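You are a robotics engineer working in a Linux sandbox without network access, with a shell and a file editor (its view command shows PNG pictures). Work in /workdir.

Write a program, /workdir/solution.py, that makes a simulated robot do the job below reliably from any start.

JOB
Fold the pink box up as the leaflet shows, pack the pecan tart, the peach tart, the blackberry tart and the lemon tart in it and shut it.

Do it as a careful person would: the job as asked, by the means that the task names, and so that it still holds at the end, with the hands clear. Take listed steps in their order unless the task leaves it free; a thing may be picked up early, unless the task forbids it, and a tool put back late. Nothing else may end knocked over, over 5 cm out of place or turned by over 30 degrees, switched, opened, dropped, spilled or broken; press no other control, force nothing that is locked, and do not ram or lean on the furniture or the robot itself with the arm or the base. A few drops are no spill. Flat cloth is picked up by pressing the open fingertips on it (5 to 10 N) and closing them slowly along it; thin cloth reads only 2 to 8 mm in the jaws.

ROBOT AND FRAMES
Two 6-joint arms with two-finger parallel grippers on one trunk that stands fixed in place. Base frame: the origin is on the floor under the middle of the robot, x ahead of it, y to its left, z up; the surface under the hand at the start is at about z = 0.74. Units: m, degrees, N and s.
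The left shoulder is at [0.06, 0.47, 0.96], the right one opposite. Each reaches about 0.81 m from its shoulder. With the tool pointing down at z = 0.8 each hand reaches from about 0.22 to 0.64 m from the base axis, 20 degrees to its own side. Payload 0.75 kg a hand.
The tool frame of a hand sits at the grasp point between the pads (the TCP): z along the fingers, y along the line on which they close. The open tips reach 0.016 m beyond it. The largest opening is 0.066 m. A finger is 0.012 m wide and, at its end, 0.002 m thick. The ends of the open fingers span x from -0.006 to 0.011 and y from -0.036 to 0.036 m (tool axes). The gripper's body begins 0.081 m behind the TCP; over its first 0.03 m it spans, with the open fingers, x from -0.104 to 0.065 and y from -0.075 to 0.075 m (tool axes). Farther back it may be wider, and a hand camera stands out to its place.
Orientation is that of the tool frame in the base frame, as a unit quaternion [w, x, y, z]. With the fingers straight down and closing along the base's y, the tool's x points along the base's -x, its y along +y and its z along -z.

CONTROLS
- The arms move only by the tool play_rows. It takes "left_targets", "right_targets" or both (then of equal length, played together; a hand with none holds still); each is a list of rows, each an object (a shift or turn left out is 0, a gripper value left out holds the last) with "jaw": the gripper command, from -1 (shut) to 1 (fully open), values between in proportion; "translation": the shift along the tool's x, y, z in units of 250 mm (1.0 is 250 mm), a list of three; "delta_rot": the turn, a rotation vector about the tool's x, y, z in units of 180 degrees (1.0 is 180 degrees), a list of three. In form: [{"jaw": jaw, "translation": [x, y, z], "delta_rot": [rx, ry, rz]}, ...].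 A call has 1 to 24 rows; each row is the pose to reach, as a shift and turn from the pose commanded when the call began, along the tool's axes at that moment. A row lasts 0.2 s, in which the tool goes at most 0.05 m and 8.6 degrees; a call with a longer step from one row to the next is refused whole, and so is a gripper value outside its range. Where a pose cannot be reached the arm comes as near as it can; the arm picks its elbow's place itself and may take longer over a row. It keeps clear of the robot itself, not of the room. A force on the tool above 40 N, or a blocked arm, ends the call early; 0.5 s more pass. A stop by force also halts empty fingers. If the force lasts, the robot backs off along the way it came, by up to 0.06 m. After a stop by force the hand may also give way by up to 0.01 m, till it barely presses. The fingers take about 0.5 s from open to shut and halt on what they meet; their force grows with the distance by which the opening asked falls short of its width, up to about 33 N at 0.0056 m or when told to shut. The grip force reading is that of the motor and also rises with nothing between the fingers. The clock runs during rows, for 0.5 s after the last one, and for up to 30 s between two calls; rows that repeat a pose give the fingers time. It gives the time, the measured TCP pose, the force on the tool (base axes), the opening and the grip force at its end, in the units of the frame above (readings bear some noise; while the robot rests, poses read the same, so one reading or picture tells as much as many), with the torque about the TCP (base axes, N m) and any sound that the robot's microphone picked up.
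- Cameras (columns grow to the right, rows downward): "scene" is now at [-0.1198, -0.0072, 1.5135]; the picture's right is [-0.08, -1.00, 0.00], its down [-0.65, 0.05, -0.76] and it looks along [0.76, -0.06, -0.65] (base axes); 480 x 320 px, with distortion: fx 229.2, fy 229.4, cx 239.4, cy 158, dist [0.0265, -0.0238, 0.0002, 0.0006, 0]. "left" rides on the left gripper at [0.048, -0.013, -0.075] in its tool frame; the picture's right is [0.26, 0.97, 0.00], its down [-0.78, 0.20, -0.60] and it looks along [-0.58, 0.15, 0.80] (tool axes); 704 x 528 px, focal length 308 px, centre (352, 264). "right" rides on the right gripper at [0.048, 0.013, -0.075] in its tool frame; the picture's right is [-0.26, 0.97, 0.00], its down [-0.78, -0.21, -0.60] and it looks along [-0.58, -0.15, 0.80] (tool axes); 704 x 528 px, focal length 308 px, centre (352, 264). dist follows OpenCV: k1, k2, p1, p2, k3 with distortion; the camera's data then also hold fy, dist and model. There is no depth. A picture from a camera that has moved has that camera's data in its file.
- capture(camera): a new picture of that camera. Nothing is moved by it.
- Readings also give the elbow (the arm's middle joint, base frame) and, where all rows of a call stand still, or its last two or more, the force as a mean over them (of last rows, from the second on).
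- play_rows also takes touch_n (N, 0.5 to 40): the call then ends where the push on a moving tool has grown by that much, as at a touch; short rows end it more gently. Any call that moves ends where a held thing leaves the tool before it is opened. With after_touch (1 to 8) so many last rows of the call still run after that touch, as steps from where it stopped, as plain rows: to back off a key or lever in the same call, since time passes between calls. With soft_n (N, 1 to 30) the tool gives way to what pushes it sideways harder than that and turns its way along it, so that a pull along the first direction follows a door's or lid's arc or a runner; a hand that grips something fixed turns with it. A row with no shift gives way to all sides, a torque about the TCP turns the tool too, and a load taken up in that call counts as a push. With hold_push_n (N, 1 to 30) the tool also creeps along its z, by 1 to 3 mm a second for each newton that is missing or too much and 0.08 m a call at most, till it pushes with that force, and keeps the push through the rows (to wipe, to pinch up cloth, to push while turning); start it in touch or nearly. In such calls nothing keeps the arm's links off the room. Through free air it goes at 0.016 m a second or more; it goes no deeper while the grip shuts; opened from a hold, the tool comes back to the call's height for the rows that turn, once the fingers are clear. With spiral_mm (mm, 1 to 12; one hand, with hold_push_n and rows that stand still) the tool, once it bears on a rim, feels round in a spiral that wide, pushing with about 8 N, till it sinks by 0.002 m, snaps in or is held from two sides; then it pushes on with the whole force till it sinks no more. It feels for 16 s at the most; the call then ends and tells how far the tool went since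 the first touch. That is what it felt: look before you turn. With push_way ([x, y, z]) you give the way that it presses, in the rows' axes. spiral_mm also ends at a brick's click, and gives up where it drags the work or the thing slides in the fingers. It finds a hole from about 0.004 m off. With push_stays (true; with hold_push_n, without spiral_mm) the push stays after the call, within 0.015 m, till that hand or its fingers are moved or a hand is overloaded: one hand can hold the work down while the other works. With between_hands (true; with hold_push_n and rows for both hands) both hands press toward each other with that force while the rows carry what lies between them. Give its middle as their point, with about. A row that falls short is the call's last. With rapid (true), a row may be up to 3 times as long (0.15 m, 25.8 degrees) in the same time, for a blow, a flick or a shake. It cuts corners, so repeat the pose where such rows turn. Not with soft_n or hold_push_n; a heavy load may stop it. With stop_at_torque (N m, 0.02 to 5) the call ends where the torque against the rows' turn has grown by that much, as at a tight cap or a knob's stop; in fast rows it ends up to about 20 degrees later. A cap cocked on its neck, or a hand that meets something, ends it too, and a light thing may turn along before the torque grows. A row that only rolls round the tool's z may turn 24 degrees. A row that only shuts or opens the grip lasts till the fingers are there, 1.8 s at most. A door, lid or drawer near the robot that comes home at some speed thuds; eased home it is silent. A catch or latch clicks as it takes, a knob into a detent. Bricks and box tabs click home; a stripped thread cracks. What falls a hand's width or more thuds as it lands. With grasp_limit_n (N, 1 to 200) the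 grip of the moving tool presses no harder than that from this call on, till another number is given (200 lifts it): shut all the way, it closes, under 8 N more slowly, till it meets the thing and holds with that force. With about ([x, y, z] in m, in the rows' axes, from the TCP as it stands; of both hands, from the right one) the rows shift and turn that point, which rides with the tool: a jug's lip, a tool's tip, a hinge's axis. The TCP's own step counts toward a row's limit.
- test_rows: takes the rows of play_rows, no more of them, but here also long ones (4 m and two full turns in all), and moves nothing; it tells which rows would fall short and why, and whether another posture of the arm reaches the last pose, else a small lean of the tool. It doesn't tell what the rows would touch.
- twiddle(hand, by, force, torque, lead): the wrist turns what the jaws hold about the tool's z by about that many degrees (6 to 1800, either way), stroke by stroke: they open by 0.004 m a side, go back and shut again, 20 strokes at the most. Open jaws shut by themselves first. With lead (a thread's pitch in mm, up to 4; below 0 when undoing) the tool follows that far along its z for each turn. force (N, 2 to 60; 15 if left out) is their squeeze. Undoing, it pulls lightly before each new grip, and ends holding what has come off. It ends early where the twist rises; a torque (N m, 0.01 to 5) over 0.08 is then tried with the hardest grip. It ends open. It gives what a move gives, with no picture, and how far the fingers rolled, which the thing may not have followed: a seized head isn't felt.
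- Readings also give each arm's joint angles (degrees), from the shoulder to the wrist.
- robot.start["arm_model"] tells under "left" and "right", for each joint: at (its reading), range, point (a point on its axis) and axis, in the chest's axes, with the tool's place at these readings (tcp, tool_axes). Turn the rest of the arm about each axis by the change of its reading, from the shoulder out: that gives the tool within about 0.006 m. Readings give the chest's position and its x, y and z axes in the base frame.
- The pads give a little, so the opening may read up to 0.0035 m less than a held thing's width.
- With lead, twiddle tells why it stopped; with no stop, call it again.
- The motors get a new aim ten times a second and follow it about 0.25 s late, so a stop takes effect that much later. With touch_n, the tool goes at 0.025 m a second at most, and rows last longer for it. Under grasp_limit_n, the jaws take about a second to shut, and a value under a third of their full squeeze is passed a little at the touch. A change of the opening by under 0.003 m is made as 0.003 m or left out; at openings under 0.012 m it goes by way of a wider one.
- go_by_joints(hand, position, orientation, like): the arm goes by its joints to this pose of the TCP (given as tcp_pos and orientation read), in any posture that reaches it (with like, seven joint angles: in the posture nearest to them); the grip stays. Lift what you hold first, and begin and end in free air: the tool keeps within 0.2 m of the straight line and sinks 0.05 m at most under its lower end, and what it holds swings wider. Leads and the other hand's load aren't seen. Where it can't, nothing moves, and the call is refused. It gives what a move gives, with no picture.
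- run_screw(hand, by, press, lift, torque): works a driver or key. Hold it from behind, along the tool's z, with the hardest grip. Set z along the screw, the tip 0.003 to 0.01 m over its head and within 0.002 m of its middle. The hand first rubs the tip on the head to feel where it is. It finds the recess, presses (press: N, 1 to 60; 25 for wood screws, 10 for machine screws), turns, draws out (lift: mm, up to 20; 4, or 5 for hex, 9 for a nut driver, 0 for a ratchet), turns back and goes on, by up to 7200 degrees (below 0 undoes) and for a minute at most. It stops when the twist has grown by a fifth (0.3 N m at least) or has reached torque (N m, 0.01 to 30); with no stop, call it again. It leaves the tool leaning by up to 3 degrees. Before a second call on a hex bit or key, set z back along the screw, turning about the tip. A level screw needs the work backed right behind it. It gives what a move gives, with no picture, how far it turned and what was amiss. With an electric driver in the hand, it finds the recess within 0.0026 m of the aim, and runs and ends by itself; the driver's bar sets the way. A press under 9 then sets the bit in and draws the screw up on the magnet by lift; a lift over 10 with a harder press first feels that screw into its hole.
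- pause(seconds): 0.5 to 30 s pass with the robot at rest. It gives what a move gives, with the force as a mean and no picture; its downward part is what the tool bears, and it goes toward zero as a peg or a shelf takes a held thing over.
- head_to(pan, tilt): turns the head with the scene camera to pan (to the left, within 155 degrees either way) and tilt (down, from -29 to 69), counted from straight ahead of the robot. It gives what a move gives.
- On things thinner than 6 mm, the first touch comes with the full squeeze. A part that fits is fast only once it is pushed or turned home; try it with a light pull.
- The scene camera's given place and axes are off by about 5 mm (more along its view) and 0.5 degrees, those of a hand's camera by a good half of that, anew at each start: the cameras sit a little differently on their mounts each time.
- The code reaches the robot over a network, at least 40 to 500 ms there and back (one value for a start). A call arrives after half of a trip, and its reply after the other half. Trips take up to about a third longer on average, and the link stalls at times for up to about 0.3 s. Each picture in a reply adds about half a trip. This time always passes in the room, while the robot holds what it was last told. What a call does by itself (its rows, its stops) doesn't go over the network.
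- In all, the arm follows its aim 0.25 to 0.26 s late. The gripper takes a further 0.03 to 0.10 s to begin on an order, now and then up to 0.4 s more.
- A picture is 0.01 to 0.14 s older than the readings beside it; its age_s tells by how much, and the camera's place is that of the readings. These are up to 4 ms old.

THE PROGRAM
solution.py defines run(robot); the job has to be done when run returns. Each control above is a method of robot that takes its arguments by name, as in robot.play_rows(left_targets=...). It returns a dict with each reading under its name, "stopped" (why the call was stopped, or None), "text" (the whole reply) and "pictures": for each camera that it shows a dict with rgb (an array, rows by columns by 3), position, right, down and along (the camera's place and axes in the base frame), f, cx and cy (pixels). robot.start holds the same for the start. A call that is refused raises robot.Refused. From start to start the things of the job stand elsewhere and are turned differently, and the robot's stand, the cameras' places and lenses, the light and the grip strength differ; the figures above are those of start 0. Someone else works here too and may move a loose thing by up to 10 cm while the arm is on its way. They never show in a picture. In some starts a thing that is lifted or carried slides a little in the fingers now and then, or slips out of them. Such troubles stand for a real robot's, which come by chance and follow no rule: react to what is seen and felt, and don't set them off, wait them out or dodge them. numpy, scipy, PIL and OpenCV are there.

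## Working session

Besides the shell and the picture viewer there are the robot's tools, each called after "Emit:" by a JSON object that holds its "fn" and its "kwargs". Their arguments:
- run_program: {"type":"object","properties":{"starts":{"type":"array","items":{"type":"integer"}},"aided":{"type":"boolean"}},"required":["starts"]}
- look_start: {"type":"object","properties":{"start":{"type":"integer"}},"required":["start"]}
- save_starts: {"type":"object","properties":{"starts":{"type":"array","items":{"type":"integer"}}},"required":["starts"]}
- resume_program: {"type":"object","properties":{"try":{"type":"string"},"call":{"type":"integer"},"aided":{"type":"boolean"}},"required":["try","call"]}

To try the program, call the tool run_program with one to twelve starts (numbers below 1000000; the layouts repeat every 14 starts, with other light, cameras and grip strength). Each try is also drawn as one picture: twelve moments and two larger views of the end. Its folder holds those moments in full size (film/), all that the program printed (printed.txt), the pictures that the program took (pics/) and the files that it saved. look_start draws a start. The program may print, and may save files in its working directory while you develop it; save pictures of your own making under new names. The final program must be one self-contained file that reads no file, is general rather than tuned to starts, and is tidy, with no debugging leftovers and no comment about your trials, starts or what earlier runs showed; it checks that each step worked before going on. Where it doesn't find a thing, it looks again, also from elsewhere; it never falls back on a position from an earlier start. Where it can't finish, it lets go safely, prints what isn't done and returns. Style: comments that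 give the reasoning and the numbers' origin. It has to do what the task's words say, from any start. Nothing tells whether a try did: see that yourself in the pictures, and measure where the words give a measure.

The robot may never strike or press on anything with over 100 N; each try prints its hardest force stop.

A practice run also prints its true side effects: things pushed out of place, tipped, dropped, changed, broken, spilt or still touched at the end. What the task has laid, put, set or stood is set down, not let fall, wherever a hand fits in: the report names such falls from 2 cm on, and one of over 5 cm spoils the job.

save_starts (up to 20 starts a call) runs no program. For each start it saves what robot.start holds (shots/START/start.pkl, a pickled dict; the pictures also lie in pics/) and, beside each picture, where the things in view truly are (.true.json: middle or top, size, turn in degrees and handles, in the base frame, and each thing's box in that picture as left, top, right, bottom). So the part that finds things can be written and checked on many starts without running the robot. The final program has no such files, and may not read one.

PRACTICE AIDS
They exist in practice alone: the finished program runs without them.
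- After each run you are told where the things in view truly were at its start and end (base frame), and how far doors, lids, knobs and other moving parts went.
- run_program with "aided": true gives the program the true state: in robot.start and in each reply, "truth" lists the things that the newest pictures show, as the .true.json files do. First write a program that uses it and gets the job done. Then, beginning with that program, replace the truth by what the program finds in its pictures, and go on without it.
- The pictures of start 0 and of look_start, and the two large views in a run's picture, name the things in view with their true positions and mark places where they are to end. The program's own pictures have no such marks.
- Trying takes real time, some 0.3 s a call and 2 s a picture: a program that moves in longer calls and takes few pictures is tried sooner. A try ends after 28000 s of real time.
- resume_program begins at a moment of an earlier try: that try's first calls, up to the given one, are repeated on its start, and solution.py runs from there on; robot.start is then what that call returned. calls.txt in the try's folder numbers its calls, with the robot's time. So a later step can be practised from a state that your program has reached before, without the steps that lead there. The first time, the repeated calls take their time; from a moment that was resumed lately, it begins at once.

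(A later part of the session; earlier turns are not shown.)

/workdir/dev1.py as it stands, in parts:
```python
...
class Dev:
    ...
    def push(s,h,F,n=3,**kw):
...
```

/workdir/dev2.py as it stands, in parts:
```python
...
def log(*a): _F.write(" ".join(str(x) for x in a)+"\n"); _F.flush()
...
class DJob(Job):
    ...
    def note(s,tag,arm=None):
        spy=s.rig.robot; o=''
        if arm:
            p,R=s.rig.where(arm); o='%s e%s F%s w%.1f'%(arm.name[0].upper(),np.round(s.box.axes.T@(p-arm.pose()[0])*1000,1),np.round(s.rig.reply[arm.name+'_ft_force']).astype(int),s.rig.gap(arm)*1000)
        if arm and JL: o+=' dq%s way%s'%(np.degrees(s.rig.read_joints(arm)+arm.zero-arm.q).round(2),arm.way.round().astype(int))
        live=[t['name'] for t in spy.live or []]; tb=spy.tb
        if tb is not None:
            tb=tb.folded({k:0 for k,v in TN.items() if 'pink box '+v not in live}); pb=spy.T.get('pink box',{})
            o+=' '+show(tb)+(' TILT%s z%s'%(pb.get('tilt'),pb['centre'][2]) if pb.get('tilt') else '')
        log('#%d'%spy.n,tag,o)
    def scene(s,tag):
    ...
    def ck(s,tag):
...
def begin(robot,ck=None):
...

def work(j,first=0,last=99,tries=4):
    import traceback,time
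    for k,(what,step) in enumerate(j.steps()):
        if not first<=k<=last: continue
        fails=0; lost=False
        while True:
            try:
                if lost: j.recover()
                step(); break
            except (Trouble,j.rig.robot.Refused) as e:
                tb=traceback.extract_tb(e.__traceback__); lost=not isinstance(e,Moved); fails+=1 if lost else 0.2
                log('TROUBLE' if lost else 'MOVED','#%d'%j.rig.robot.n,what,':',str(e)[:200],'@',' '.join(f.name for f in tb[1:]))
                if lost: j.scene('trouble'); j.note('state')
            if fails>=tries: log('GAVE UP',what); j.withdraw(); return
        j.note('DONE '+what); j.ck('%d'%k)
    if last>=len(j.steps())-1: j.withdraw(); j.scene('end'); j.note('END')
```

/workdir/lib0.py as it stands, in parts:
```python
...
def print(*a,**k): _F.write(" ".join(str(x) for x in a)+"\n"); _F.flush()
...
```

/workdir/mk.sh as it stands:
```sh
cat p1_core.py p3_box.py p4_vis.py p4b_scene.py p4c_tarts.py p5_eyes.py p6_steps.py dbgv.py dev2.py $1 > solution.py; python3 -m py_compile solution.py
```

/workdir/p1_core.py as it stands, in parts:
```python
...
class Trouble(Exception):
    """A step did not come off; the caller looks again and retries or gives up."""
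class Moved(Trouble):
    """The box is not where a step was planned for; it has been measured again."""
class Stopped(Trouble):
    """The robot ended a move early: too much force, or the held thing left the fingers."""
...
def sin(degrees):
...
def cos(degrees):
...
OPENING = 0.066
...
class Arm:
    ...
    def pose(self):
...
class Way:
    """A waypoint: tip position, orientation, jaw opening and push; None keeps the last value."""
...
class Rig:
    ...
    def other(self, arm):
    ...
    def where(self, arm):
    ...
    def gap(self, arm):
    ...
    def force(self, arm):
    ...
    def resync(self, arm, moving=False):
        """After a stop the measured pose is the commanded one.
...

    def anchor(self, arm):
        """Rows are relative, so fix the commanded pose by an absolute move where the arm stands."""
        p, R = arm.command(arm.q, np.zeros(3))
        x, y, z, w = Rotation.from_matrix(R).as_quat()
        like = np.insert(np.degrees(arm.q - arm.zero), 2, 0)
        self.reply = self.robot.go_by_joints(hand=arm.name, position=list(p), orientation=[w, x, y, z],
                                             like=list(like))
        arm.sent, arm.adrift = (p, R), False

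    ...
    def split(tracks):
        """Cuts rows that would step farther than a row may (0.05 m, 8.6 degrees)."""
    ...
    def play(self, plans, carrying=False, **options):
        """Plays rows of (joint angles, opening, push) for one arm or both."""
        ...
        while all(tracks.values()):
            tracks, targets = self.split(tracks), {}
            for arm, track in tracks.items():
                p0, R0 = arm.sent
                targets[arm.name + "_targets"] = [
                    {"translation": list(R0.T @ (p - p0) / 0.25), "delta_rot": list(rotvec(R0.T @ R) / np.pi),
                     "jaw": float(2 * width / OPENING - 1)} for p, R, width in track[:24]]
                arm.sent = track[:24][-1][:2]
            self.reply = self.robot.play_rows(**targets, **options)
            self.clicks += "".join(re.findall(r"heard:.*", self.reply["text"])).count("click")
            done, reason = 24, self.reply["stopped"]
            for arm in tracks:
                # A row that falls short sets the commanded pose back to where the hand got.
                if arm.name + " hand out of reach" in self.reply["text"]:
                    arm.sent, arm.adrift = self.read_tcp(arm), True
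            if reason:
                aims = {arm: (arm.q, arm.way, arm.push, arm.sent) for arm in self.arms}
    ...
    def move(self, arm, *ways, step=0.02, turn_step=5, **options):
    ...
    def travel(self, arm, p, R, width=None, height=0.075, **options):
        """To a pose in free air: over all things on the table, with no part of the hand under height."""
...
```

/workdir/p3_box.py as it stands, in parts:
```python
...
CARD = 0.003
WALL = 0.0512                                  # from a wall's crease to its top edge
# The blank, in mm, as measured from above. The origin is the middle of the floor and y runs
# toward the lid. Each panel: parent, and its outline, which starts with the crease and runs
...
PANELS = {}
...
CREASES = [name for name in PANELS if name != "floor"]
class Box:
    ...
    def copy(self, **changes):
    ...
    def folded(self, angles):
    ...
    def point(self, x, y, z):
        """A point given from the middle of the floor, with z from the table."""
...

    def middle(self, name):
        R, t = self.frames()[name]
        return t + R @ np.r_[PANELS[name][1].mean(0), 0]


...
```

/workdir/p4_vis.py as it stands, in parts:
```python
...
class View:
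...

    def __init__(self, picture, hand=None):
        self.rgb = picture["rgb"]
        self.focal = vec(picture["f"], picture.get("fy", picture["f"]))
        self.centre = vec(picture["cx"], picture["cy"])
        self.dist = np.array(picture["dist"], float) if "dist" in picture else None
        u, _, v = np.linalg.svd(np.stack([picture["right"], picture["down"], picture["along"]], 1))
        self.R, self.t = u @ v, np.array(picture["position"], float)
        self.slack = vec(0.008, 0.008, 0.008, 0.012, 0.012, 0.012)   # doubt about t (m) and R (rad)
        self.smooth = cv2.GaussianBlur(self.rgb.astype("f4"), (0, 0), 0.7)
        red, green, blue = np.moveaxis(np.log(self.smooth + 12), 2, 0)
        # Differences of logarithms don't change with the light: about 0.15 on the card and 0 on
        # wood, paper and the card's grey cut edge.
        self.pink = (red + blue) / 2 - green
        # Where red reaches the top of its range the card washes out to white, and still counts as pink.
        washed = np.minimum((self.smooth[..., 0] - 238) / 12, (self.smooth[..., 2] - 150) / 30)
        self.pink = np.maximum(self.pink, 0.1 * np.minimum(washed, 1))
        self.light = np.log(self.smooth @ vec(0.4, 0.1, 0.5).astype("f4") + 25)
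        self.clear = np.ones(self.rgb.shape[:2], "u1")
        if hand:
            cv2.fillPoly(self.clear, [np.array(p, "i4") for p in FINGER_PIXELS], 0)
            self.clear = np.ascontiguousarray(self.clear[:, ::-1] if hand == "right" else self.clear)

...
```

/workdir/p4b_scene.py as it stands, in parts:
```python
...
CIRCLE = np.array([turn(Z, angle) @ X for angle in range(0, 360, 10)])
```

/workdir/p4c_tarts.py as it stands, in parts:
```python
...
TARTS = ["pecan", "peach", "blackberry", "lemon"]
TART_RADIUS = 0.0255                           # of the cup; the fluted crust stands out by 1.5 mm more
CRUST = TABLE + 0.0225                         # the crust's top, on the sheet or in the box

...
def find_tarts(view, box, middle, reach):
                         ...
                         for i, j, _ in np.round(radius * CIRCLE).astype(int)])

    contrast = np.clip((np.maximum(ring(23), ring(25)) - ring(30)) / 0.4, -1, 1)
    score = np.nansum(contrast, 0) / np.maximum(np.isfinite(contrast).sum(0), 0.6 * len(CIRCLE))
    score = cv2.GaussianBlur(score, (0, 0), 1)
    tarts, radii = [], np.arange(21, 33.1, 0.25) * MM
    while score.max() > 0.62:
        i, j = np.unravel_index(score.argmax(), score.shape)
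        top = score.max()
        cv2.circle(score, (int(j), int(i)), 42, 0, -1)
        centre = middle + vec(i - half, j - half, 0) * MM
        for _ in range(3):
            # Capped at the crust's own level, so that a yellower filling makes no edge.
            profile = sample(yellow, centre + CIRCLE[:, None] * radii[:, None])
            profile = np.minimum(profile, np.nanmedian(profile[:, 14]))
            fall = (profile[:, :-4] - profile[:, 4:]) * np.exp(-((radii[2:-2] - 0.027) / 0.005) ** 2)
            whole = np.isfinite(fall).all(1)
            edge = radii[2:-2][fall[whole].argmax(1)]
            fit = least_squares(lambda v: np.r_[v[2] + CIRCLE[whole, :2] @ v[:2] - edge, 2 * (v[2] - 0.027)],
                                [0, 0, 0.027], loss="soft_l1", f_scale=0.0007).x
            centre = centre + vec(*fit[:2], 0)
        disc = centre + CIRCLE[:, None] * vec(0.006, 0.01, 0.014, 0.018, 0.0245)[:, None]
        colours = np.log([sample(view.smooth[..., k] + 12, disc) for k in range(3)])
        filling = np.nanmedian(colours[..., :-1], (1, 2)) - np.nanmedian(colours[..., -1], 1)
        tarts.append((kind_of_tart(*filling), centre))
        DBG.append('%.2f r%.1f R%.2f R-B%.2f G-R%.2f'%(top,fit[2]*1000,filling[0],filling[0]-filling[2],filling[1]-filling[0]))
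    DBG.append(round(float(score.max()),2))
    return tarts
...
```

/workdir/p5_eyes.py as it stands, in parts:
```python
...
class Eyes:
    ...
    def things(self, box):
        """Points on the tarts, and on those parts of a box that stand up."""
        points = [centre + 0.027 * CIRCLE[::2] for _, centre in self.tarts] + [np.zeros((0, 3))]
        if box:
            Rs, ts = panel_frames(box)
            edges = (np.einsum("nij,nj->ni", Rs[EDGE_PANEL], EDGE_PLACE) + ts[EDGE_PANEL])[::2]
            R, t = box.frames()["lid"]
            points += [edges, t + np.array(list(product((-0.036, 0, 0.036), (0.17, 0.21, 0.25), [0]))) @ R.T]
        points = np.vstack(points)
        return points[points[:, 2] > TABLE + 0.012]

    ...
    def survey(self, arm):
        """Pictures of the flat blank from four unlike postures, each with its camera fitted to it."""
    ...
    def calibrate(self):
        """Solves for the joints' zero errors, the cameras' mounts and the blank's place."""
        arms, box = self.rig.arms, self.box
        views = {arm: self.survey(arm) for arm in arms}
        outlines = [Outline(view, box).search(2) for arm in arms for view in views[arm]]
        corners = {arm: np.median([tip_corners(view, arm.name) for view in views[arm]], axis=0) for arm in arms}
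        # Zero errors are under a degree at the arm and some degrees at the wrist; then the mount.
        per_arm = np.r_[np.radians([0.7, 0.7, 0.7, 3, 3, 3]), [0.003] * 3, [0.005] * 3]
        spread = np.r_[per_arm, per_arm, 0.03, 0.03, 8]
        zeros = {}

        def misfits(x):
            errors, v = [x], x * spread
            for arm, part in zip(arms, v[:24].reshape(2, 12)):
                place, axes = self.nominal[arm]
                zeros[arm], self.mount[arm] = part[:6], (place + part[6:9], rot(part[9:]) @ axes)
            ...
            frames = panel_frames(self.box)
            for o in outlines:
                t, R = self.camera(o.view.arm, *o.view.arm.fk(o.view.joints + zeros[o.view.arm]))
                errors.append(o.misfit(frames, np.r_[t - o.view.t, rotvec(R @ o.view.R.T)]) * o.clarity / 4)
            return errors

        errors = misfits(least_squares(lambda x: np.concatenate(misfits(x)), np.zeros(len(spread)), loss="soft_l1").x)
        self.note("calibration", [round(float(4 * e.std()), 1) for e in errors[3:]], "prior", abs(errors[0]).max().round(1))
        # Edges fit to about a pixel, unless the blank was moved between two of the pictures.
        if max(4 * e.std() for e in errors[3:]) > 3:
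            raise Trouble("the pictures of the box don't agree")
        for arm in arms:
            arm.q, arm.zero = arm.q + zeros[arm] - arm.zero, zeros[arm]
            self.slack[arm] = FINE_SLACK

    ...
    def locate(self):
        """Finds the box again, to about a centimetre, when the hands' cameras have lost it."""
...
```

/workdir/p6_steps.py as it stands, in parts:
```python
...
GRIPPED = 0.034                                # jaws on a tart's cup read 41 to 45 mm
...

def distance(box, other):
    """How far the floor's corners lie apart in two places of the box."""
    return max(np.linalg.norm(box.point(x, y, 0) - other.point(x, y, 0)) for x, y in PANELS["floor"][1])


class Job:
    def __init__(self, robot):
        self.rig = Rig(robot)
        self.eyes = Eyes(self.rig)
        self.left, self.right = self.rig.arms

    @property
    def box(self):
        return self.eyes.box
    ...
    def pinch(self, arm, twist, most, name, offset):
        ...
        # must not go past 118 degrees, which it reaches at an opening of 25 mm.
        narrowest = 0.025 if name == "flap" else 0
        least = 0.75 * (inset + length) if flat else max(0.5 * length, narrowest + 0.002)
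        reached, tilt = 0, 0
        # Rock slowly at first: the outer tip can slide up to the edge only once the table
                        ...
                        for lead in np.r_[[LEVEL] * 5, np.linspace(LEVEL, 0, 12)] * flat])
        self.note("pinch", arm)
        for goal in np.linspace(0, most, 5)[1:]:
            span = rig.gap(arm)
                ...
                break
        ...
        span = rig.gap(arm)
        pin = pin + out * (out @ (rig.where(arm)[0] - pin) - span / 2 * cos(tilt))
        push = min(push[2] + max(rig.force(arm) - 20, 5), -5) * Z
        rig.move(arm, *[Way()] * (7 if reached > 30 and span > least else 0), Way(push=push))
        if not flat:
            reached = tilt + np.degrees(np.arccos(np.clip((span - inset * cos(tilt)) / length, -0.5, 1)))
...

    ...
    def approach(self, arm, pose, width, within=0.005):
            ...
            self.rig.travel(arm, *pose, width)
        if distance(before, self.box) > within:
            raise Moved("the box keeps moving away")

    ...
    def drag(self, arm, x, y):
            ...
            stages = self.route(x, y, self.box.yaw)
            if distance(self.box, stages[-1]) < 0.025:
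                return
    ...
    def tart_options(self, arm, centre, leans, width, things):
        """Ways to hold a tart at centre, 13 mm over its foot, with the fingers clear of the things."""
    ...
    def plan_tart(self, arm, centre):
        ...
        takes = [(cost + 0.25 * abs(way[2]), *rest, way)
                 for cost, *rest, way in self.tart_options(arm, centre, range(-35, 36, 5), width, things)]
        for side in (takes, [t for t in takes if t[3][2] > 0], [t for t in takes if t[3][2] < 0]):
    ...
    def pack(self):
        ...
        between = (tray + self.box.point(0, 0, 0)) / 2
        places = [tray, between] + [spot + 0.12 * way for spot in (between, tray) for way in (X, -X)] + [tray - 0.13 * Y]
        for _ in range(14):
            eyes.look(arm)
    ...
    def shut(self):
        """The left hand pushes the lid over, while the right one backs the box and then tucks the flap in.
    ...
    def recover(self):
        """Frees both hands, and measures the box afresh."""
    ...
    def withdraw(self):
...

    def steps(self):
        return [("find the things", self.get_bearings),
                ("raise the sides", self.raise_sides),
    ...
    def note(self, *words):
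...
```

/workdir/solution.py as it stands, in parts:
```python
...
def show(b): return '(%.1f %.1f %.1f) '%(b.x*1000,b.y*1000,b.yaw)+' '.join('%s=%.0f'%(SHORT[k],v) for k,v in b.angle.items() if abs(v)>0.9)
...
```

```bash
cd /workdir && cat > p0_head.py <<'E'
"""Folds the pink box in the leaflet's order, packs the four tarts in it and shuts it.

The scene camera finds the flat blank, the leaflet and the baking sheet. The blank's known outline
then serves to calibrate both arms, and from there on the hands' cameras measure the box's place and
its creases before and after each fold. Creases spring back, so each is bent past its goal until it
rests there. A step that fails is taken again from what the cameras then show.

Lengths are in m unless marked, angles in degrees (joints: rad), forces in N.
"""
E
cat > p7_run.py <<'E'


def run(robot):
    job = Job(robot)
    steps = job.steps()
    for index, (_, step) in enumerate(steps):
        try:
            job.attempt(step)
        except Trouble as trouble:
            print("Not done: %s. Reason: %s." % ("; ".join(what for what, _ in steps[index:]), trouble))
            break
    else:
        print("The box is folded, packed and shut.")
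    job.withdraw()
E
python3 - <<'E'
s=open('p1_core.py').read()
s=s.replace('''    def anchor(self, arm):
        """Rows''','''    def call(self, control, **arguments):
        try:
            self.reply = control(**arguments)
        except self.robot.Refused as refusal:
            for arm in self.arms:
                self.resync(arm)
            raise Trouble("a move was refused: %s" % refusal) from refusal

    def anchor(self, arm):
        """Rows''')
s=s.replace('''        self.reply = self.robot.go_by_joints(hand=arm.name, position=list(p), orientation=[w, x, y, z],
                                             like=list(like))
''','''        self.call(self.robot.go_by_joints, hand=arm.name, position=list(p), orientation=[w, x, y, z], like=list(like))
''')
s=s.replace("self.reply = self.robot.play_rows(**targets, **options)","self.call(self.robot.play_rows, **targets, **options)")
open('p1_core.py','w').write(s)
s=open('p4c_tarts.py').read()
s=s.replace("        top = score.max()\n","        DBG_top = score.max()\n").replace("%(top,","%(DBG_top,")
open('p4c_tarts.py','w').write(s)
s=open('p6_steps.py').read()
s=s.replace('''        push = min(push[2] + max(rig.force(arm) - 20, 5), -5) * Z
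        rig.move(arm, *[Way()] * (7 if reached > 30 and span > least else 0), Way(push=push))
''','''        push = min(push[2] + max(rig.force(arm) - 12, 11), -3) * Z
        rig.move(arm, *[Way()] * (6 if reached > 30 and span > least else 0), Way(push=push), Way())
''')
s=s.replace('''    def steps(self):
''','''    def attempt(self, step):
        """Takes a step up to four times. A box that has only shifted counts as a fifth of a failure."""
        patience, lost = 20, False
        while True:
            try:
                if lost:
                    self.recover()
                return step()
            except Trouble as trouble:
                lost = not isinstance(trouble, Moved)
                patience -= 5 if lost else 1
                self.note(trouble)
                if patience <= 0:
                    raise

    def steps(self):
''')
open('p6_steps.py','w').write(s)
s=open('dev2.py').read()
a=s.index('def work(')
s=s[:a]+'''def work(j,first=0,last=99):
    for k,(what,step) in enumerate(j.steps()):
        if not first<=k<=last: continue
        try: j.attempt(step)
        except Trouble: log('GAVE UP',what); j.withdraw(); j.scene('end'); return
        j.note('DONE '+what); j.ck('%d'%k)
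    if last>=len(j.steps())-1: j.withdraw(); j.scene('end'); j.note('END')
'''
s=s.replace('''        spy=s.rig.robot; o=''
''','''        spy=s.rig.robot; o=''
        if isinstance(tag,Trouble):
            import traceback
            lost=not isinstance(tag,Moved)
            log('TROUBLE' if lost else 'MOVED','#%d'%spy.n,':',str(tag)[:200],'@',' '.join(f.name for f in traceback.extract_tb(tag.__traceback__)[1:]))
            if not lost: return
            s.scene('trouble'); tag='state'
''')
open('dev2.py','w').write(s)
E
cat > fin.py <<'E'
# builds the final solution.py: the parts without their development lines
import re,ast
s=''.join(open(f).read() for f in 'p0_head.py p1_core.py p3_box.py p4_vis.py p4b_scene.py p4c_tarts.py p5_eyes.py p6_steps.py p7_run.py'.split())
s=re.sub(r'\n    def note\(self, \*words\):\n        pass\n','',s)
s=''.join(l for l in s.splitlines(True) if 'self.note(' not in l and 'DBG' not in l)
open('solution.py','w').write(s)
t=ast.parse(s); compile(s,'solution.py','exec')
L=s.splitlines()
print(len(L),'lines; long:',[i+1 for i,l in enumerate(L) if len(l)>120],'trailing:',[i+1 for i,l in enumerate(L) if l!=l.rstrip()])
used={n.id for n in ast.walk(t) if isinstance(n,ast.Name) and isinstance(n.ctx,ast.Load)}|{n.attr for n in ast.walk(t) if isinstance(n,ast.Attribute) and isinstance(n.ctx,ast.Load)}
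defs={n.name for n in ast.walk(t) if isinstance(n,(ast.FunctionDef,ast.ClassDef))}|{n.attr for n in ast.walk(t) if isinstance(n,ast.Attribute) and isinstance(n.ctx,ast.Store)}
defs|={n.id for st in t.body if isinstance(st,ast.Assign) for n in ast.walk(st) if isinstance(n,ast.Name) and isinstance(n.ctx,ast.Store)}
print('unused:',defs-used-{'__init__','run'})
for f in ast.walk(t):
    if isinstance(f,ast.FunctionDef):
        ld={n.id for n in ast.walk(f) if isinstance(n,ast.Name) and isinstance(n.ctx,ast.Load)}
        st={n.id for n in ast.walk(f) if isinstance(n,ast.Name) and isinstance(n.ctx,ast.Store)}|{a.arg for a in f.args.args}
        if st-ld-{'_','self'}: print('  unused local in',f.name,st-ld-{'_','self'})
E
python3 fin.py; grep -n "note\|DBG\|print" solution.py
```

```text
2075 lines; long: [1868] trailing: []
unused: {'TART_RADIUS', '_', 'WALL'}
2071:            print("Not done: %s. Reason: %s." % ("; ".join(what for what, _ in steps[index:]), trouble))
2074:        print("The box is folded, packed and shut.")
```

```bash
cd /workdir && grep -h calibration runs/08[67]_*/log.txt | cut -c1-100 | head -20; python3 - <<'E'
s=open('p3_box.py').read()
s=s.replace("WALL = 0.0512                                  # from a wall's crease to its top edge\n","")
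s=s.replace('''    def middle(self, name):''','''    def distance(self, other):
        """How far the floor's corners lie from those of the box in another place."""
        return max(np.linalg.norm(self.point(x, y, 0) - other.point(x, y, 0)) for x, y in PANELS["floor"][1])

    def middle(self, name):''')
open('p3_box.py','w').write(s)
s=open('p4c_tarts.py').read()
s=s.replace("TART_RADIUS = 0.0255                           # of the cup; the fluted crust stands out by 1.5 mm more\n","TART_RADIUS = 0.027                            # of the fluted crust, which overhangs the cup by 1.5 mm\n")
s=s.replace("radii[2:-2] - 0.027)","radii[2:-2] - TART_RADIUS)").replace("2 * (v[2] - 0.027)]","2 * (v[2] - TART_RADIUS)]").replace("[0, 0, 0.027]","[0, 0, TART_RADIUS]")
open('p4c_tarts.py','w').write(s)
s=open('p5_eyes.py').read()
s=s.replace("centre + 0.027 * CIRCLE[::2]","centre + TART_RADIUS * CIRCLE[::2]")
s=s.replace('''        views = {arm: self.survey(arm) for arm in arms}
''','''        views = {arm: self.survey(arm) for arm in arms}
        self.locate()
        if box.distance(self.box) > 0.012:
            raise Moved("the blank was moved between two pictures")
''')
s=s.replace("        # Edges fit to about a pixel, unless the blank was moved between two of the pictures.\n","        # Edges that were rightly found fit to about a pixel.\n")
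open('p5_eyes.py','w').write(s)
s=open('p6_steps.py').read()
a=s.index('def distance(box, other)'); b=s.index('class Job')
s=s[:a]+s[b:]
s=s.replace("distance(before, self.box)","before.distance(self.box)").replace("distance(self.box, stages[-1])","self.box.distance(stages[-1])")
s=s.replace("self.tart_options(arm, centre, range(-35, 36, 5), width, things)","self.tart_options(arm, centre, range(-45, 46, 5), width, things)")
s=s.replace('''        places = [tray, between] + [spot + 0.12 * way for spot in (between, tray) for way in (X, -X)] + [tray - 0.13 * Y]
''','''        places = [tray, between, *(spot + 0.12 * way for spot in (between, tray) for way in (X, -X)), tray - 0.13 * Y]
''')
open('p6_steps.py','w').write(s)
E
python3 fin.py; cat > e4.py <<'E'
import os,re
def main(robot):
    j,done=begin(robot); seed=int(abs(robot.start['right_tcp_pos'][0]*1e4+robot.start['pictures']['scene']['position'][0]*1e7))%100000
    rng=np.random.default_rng(seed); log('seed',seed)
    st=dict(step=0,drops=0,shift={})
    steps=rng.choice([2,3,5,6,7,8,9],2,replace=False).tolist()+[1]
    for k in steps: st['shift'][k]=0 if k in(2,3,5,7,9) else int(rng.integers(0,3 if k==1 else 8))
    rig=j.rig; travel=rig.travel; play=rig.play
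    def travel2(arm,*a,**k):
        travel(arm,*a,**k)
        c=st['shift'].get(st['step'])
        if c is not None and not k.get('carrying') and rig.other(arm).pose()[0][2]>0.9 and arm.pose()[0][2]<0.95:
            if c==0:
                an=rng.uniform(0,6.28); d=rng.uniform(0.03,0.1); b=j.box
                j.eyes.box=b.copy(x=b.x+d*np.cos(an),y=b.y+d*np.sin(an),yaw=b.yaw+rng.uniform(-10,10)); log('INJECT shift #%d step %d'%(rig.robot.n,st['step']),show(j.box.folded({k:0 for k in CREASES})),'from',show(b.folded({k:0 for k in CREASES})))
                st['shift'][st['step']]=None
            else: st['shift'][st['step']]=c-1
    def play2(plans,carrying=False,**o):
        (arm,rows),=list(plans.items())[:1]
        if carrying and st['drops']<2 and len(rows)>3 and rng.random()<0.22 and rig.gap(arm)>GRIPPED:
            k=int(rng.integers(1,len(rows))); st['drops']+=1
            play({arm:rows[:k]+[(rows[k][0],OPENING,rows[k][2])]*3+[(rows[k][0],0,rows[k][2])]*6})
            log('INJECT drop #%d at'%rig.robot.n,(rig.where(arm)[0]*1000).round(),[(t['name'][:5],t['centre'],t.get('tilt')) for t in rig.robot.live or [] if t['name'].endswith(' tart')])
            raise Stopped('slip')
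        play(plans,carrying,**o)
    rig.travel=travel2; rig.play=play2
    for k in range(10):
        st['step']=k
        if work(j,k,k)==False: break
E
sed -i "s/j.withdraw(); j.scene('end'); return$/j.withdraw(); j.scene('end'); return False/" dev2.py; sh mk.sh e4.py
```

```text
calibration [0.7, 0.7, 0.6, 1.0, 0.7, 0.4, 0.7, 0.7] prior 1.6
calibration [0.4, 0.4, 0.4, 0.4, 0.4, 0.5, 0.5, 0.6] prior 1.5
calibration [1.1, 0.7, 1.1, 0.8, 1.2, 1.6, 0.6, 0.4] prior 1.7
calibration [0.6, 0.5, 0.4, 0.6, 0.7, 0.6, 0.8, 0.8] prior 2.0
calibration [0.5, 0.4, 0.4, 0.4, 0.5, 0.7, 0.5, 0.6] prior 1.6
calibration [0.4, 0.5, 0.5, 0.4, 0.6, 0.9, 0.6, 0.9] prior 1.9
calibration [0.5, 0.4, 0.6, 0.5, 0.5, 0.7, 0.6, 0.6] prior 1.6
calibration [0.5, 0.4, 0.7, 0.4, 0.4, 0.5, 0.8, 0.4] prior 2.4
calibration [0.7, 0.5, 0.6, 0.7, 0.5, 0.4, 0.5, 0.5] prior 1.7
calibration [0.5, 0.6, 0.4, 0.4, 0.3, 0.4, 0.4, 0.4] prior 1.2
calibration [0.4, 0.8, 0.6, 0.5, 1.0, 1.0, 0.3, 0.8] prior 3.3
calibration [0.3, 0.4, 0.5, 0.5, 0.6, 0.6, 0.8, 0.7] prior 2.3
calibration [0.6, 0.5, 0.6, 0.4, 0.4, 0.6, 0.4, 0.5] prior 1.8
calibration [0.7, 0.6, 0.6, 0.3, 0.5, 0.4, 0.5, 0.5] prior 1.9
calibration [0.6, 0.6, 0.3, 0.4, 0.4, 0.4, 0.7, 0.6] prior 1.7
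calibration [0.9, 0.7, 0.8, 0.6, 0.5, 1.0, 0.6, 0.6] prior 1.8
2076 lines; long: [] trailing: []
unused: {'_'}
```

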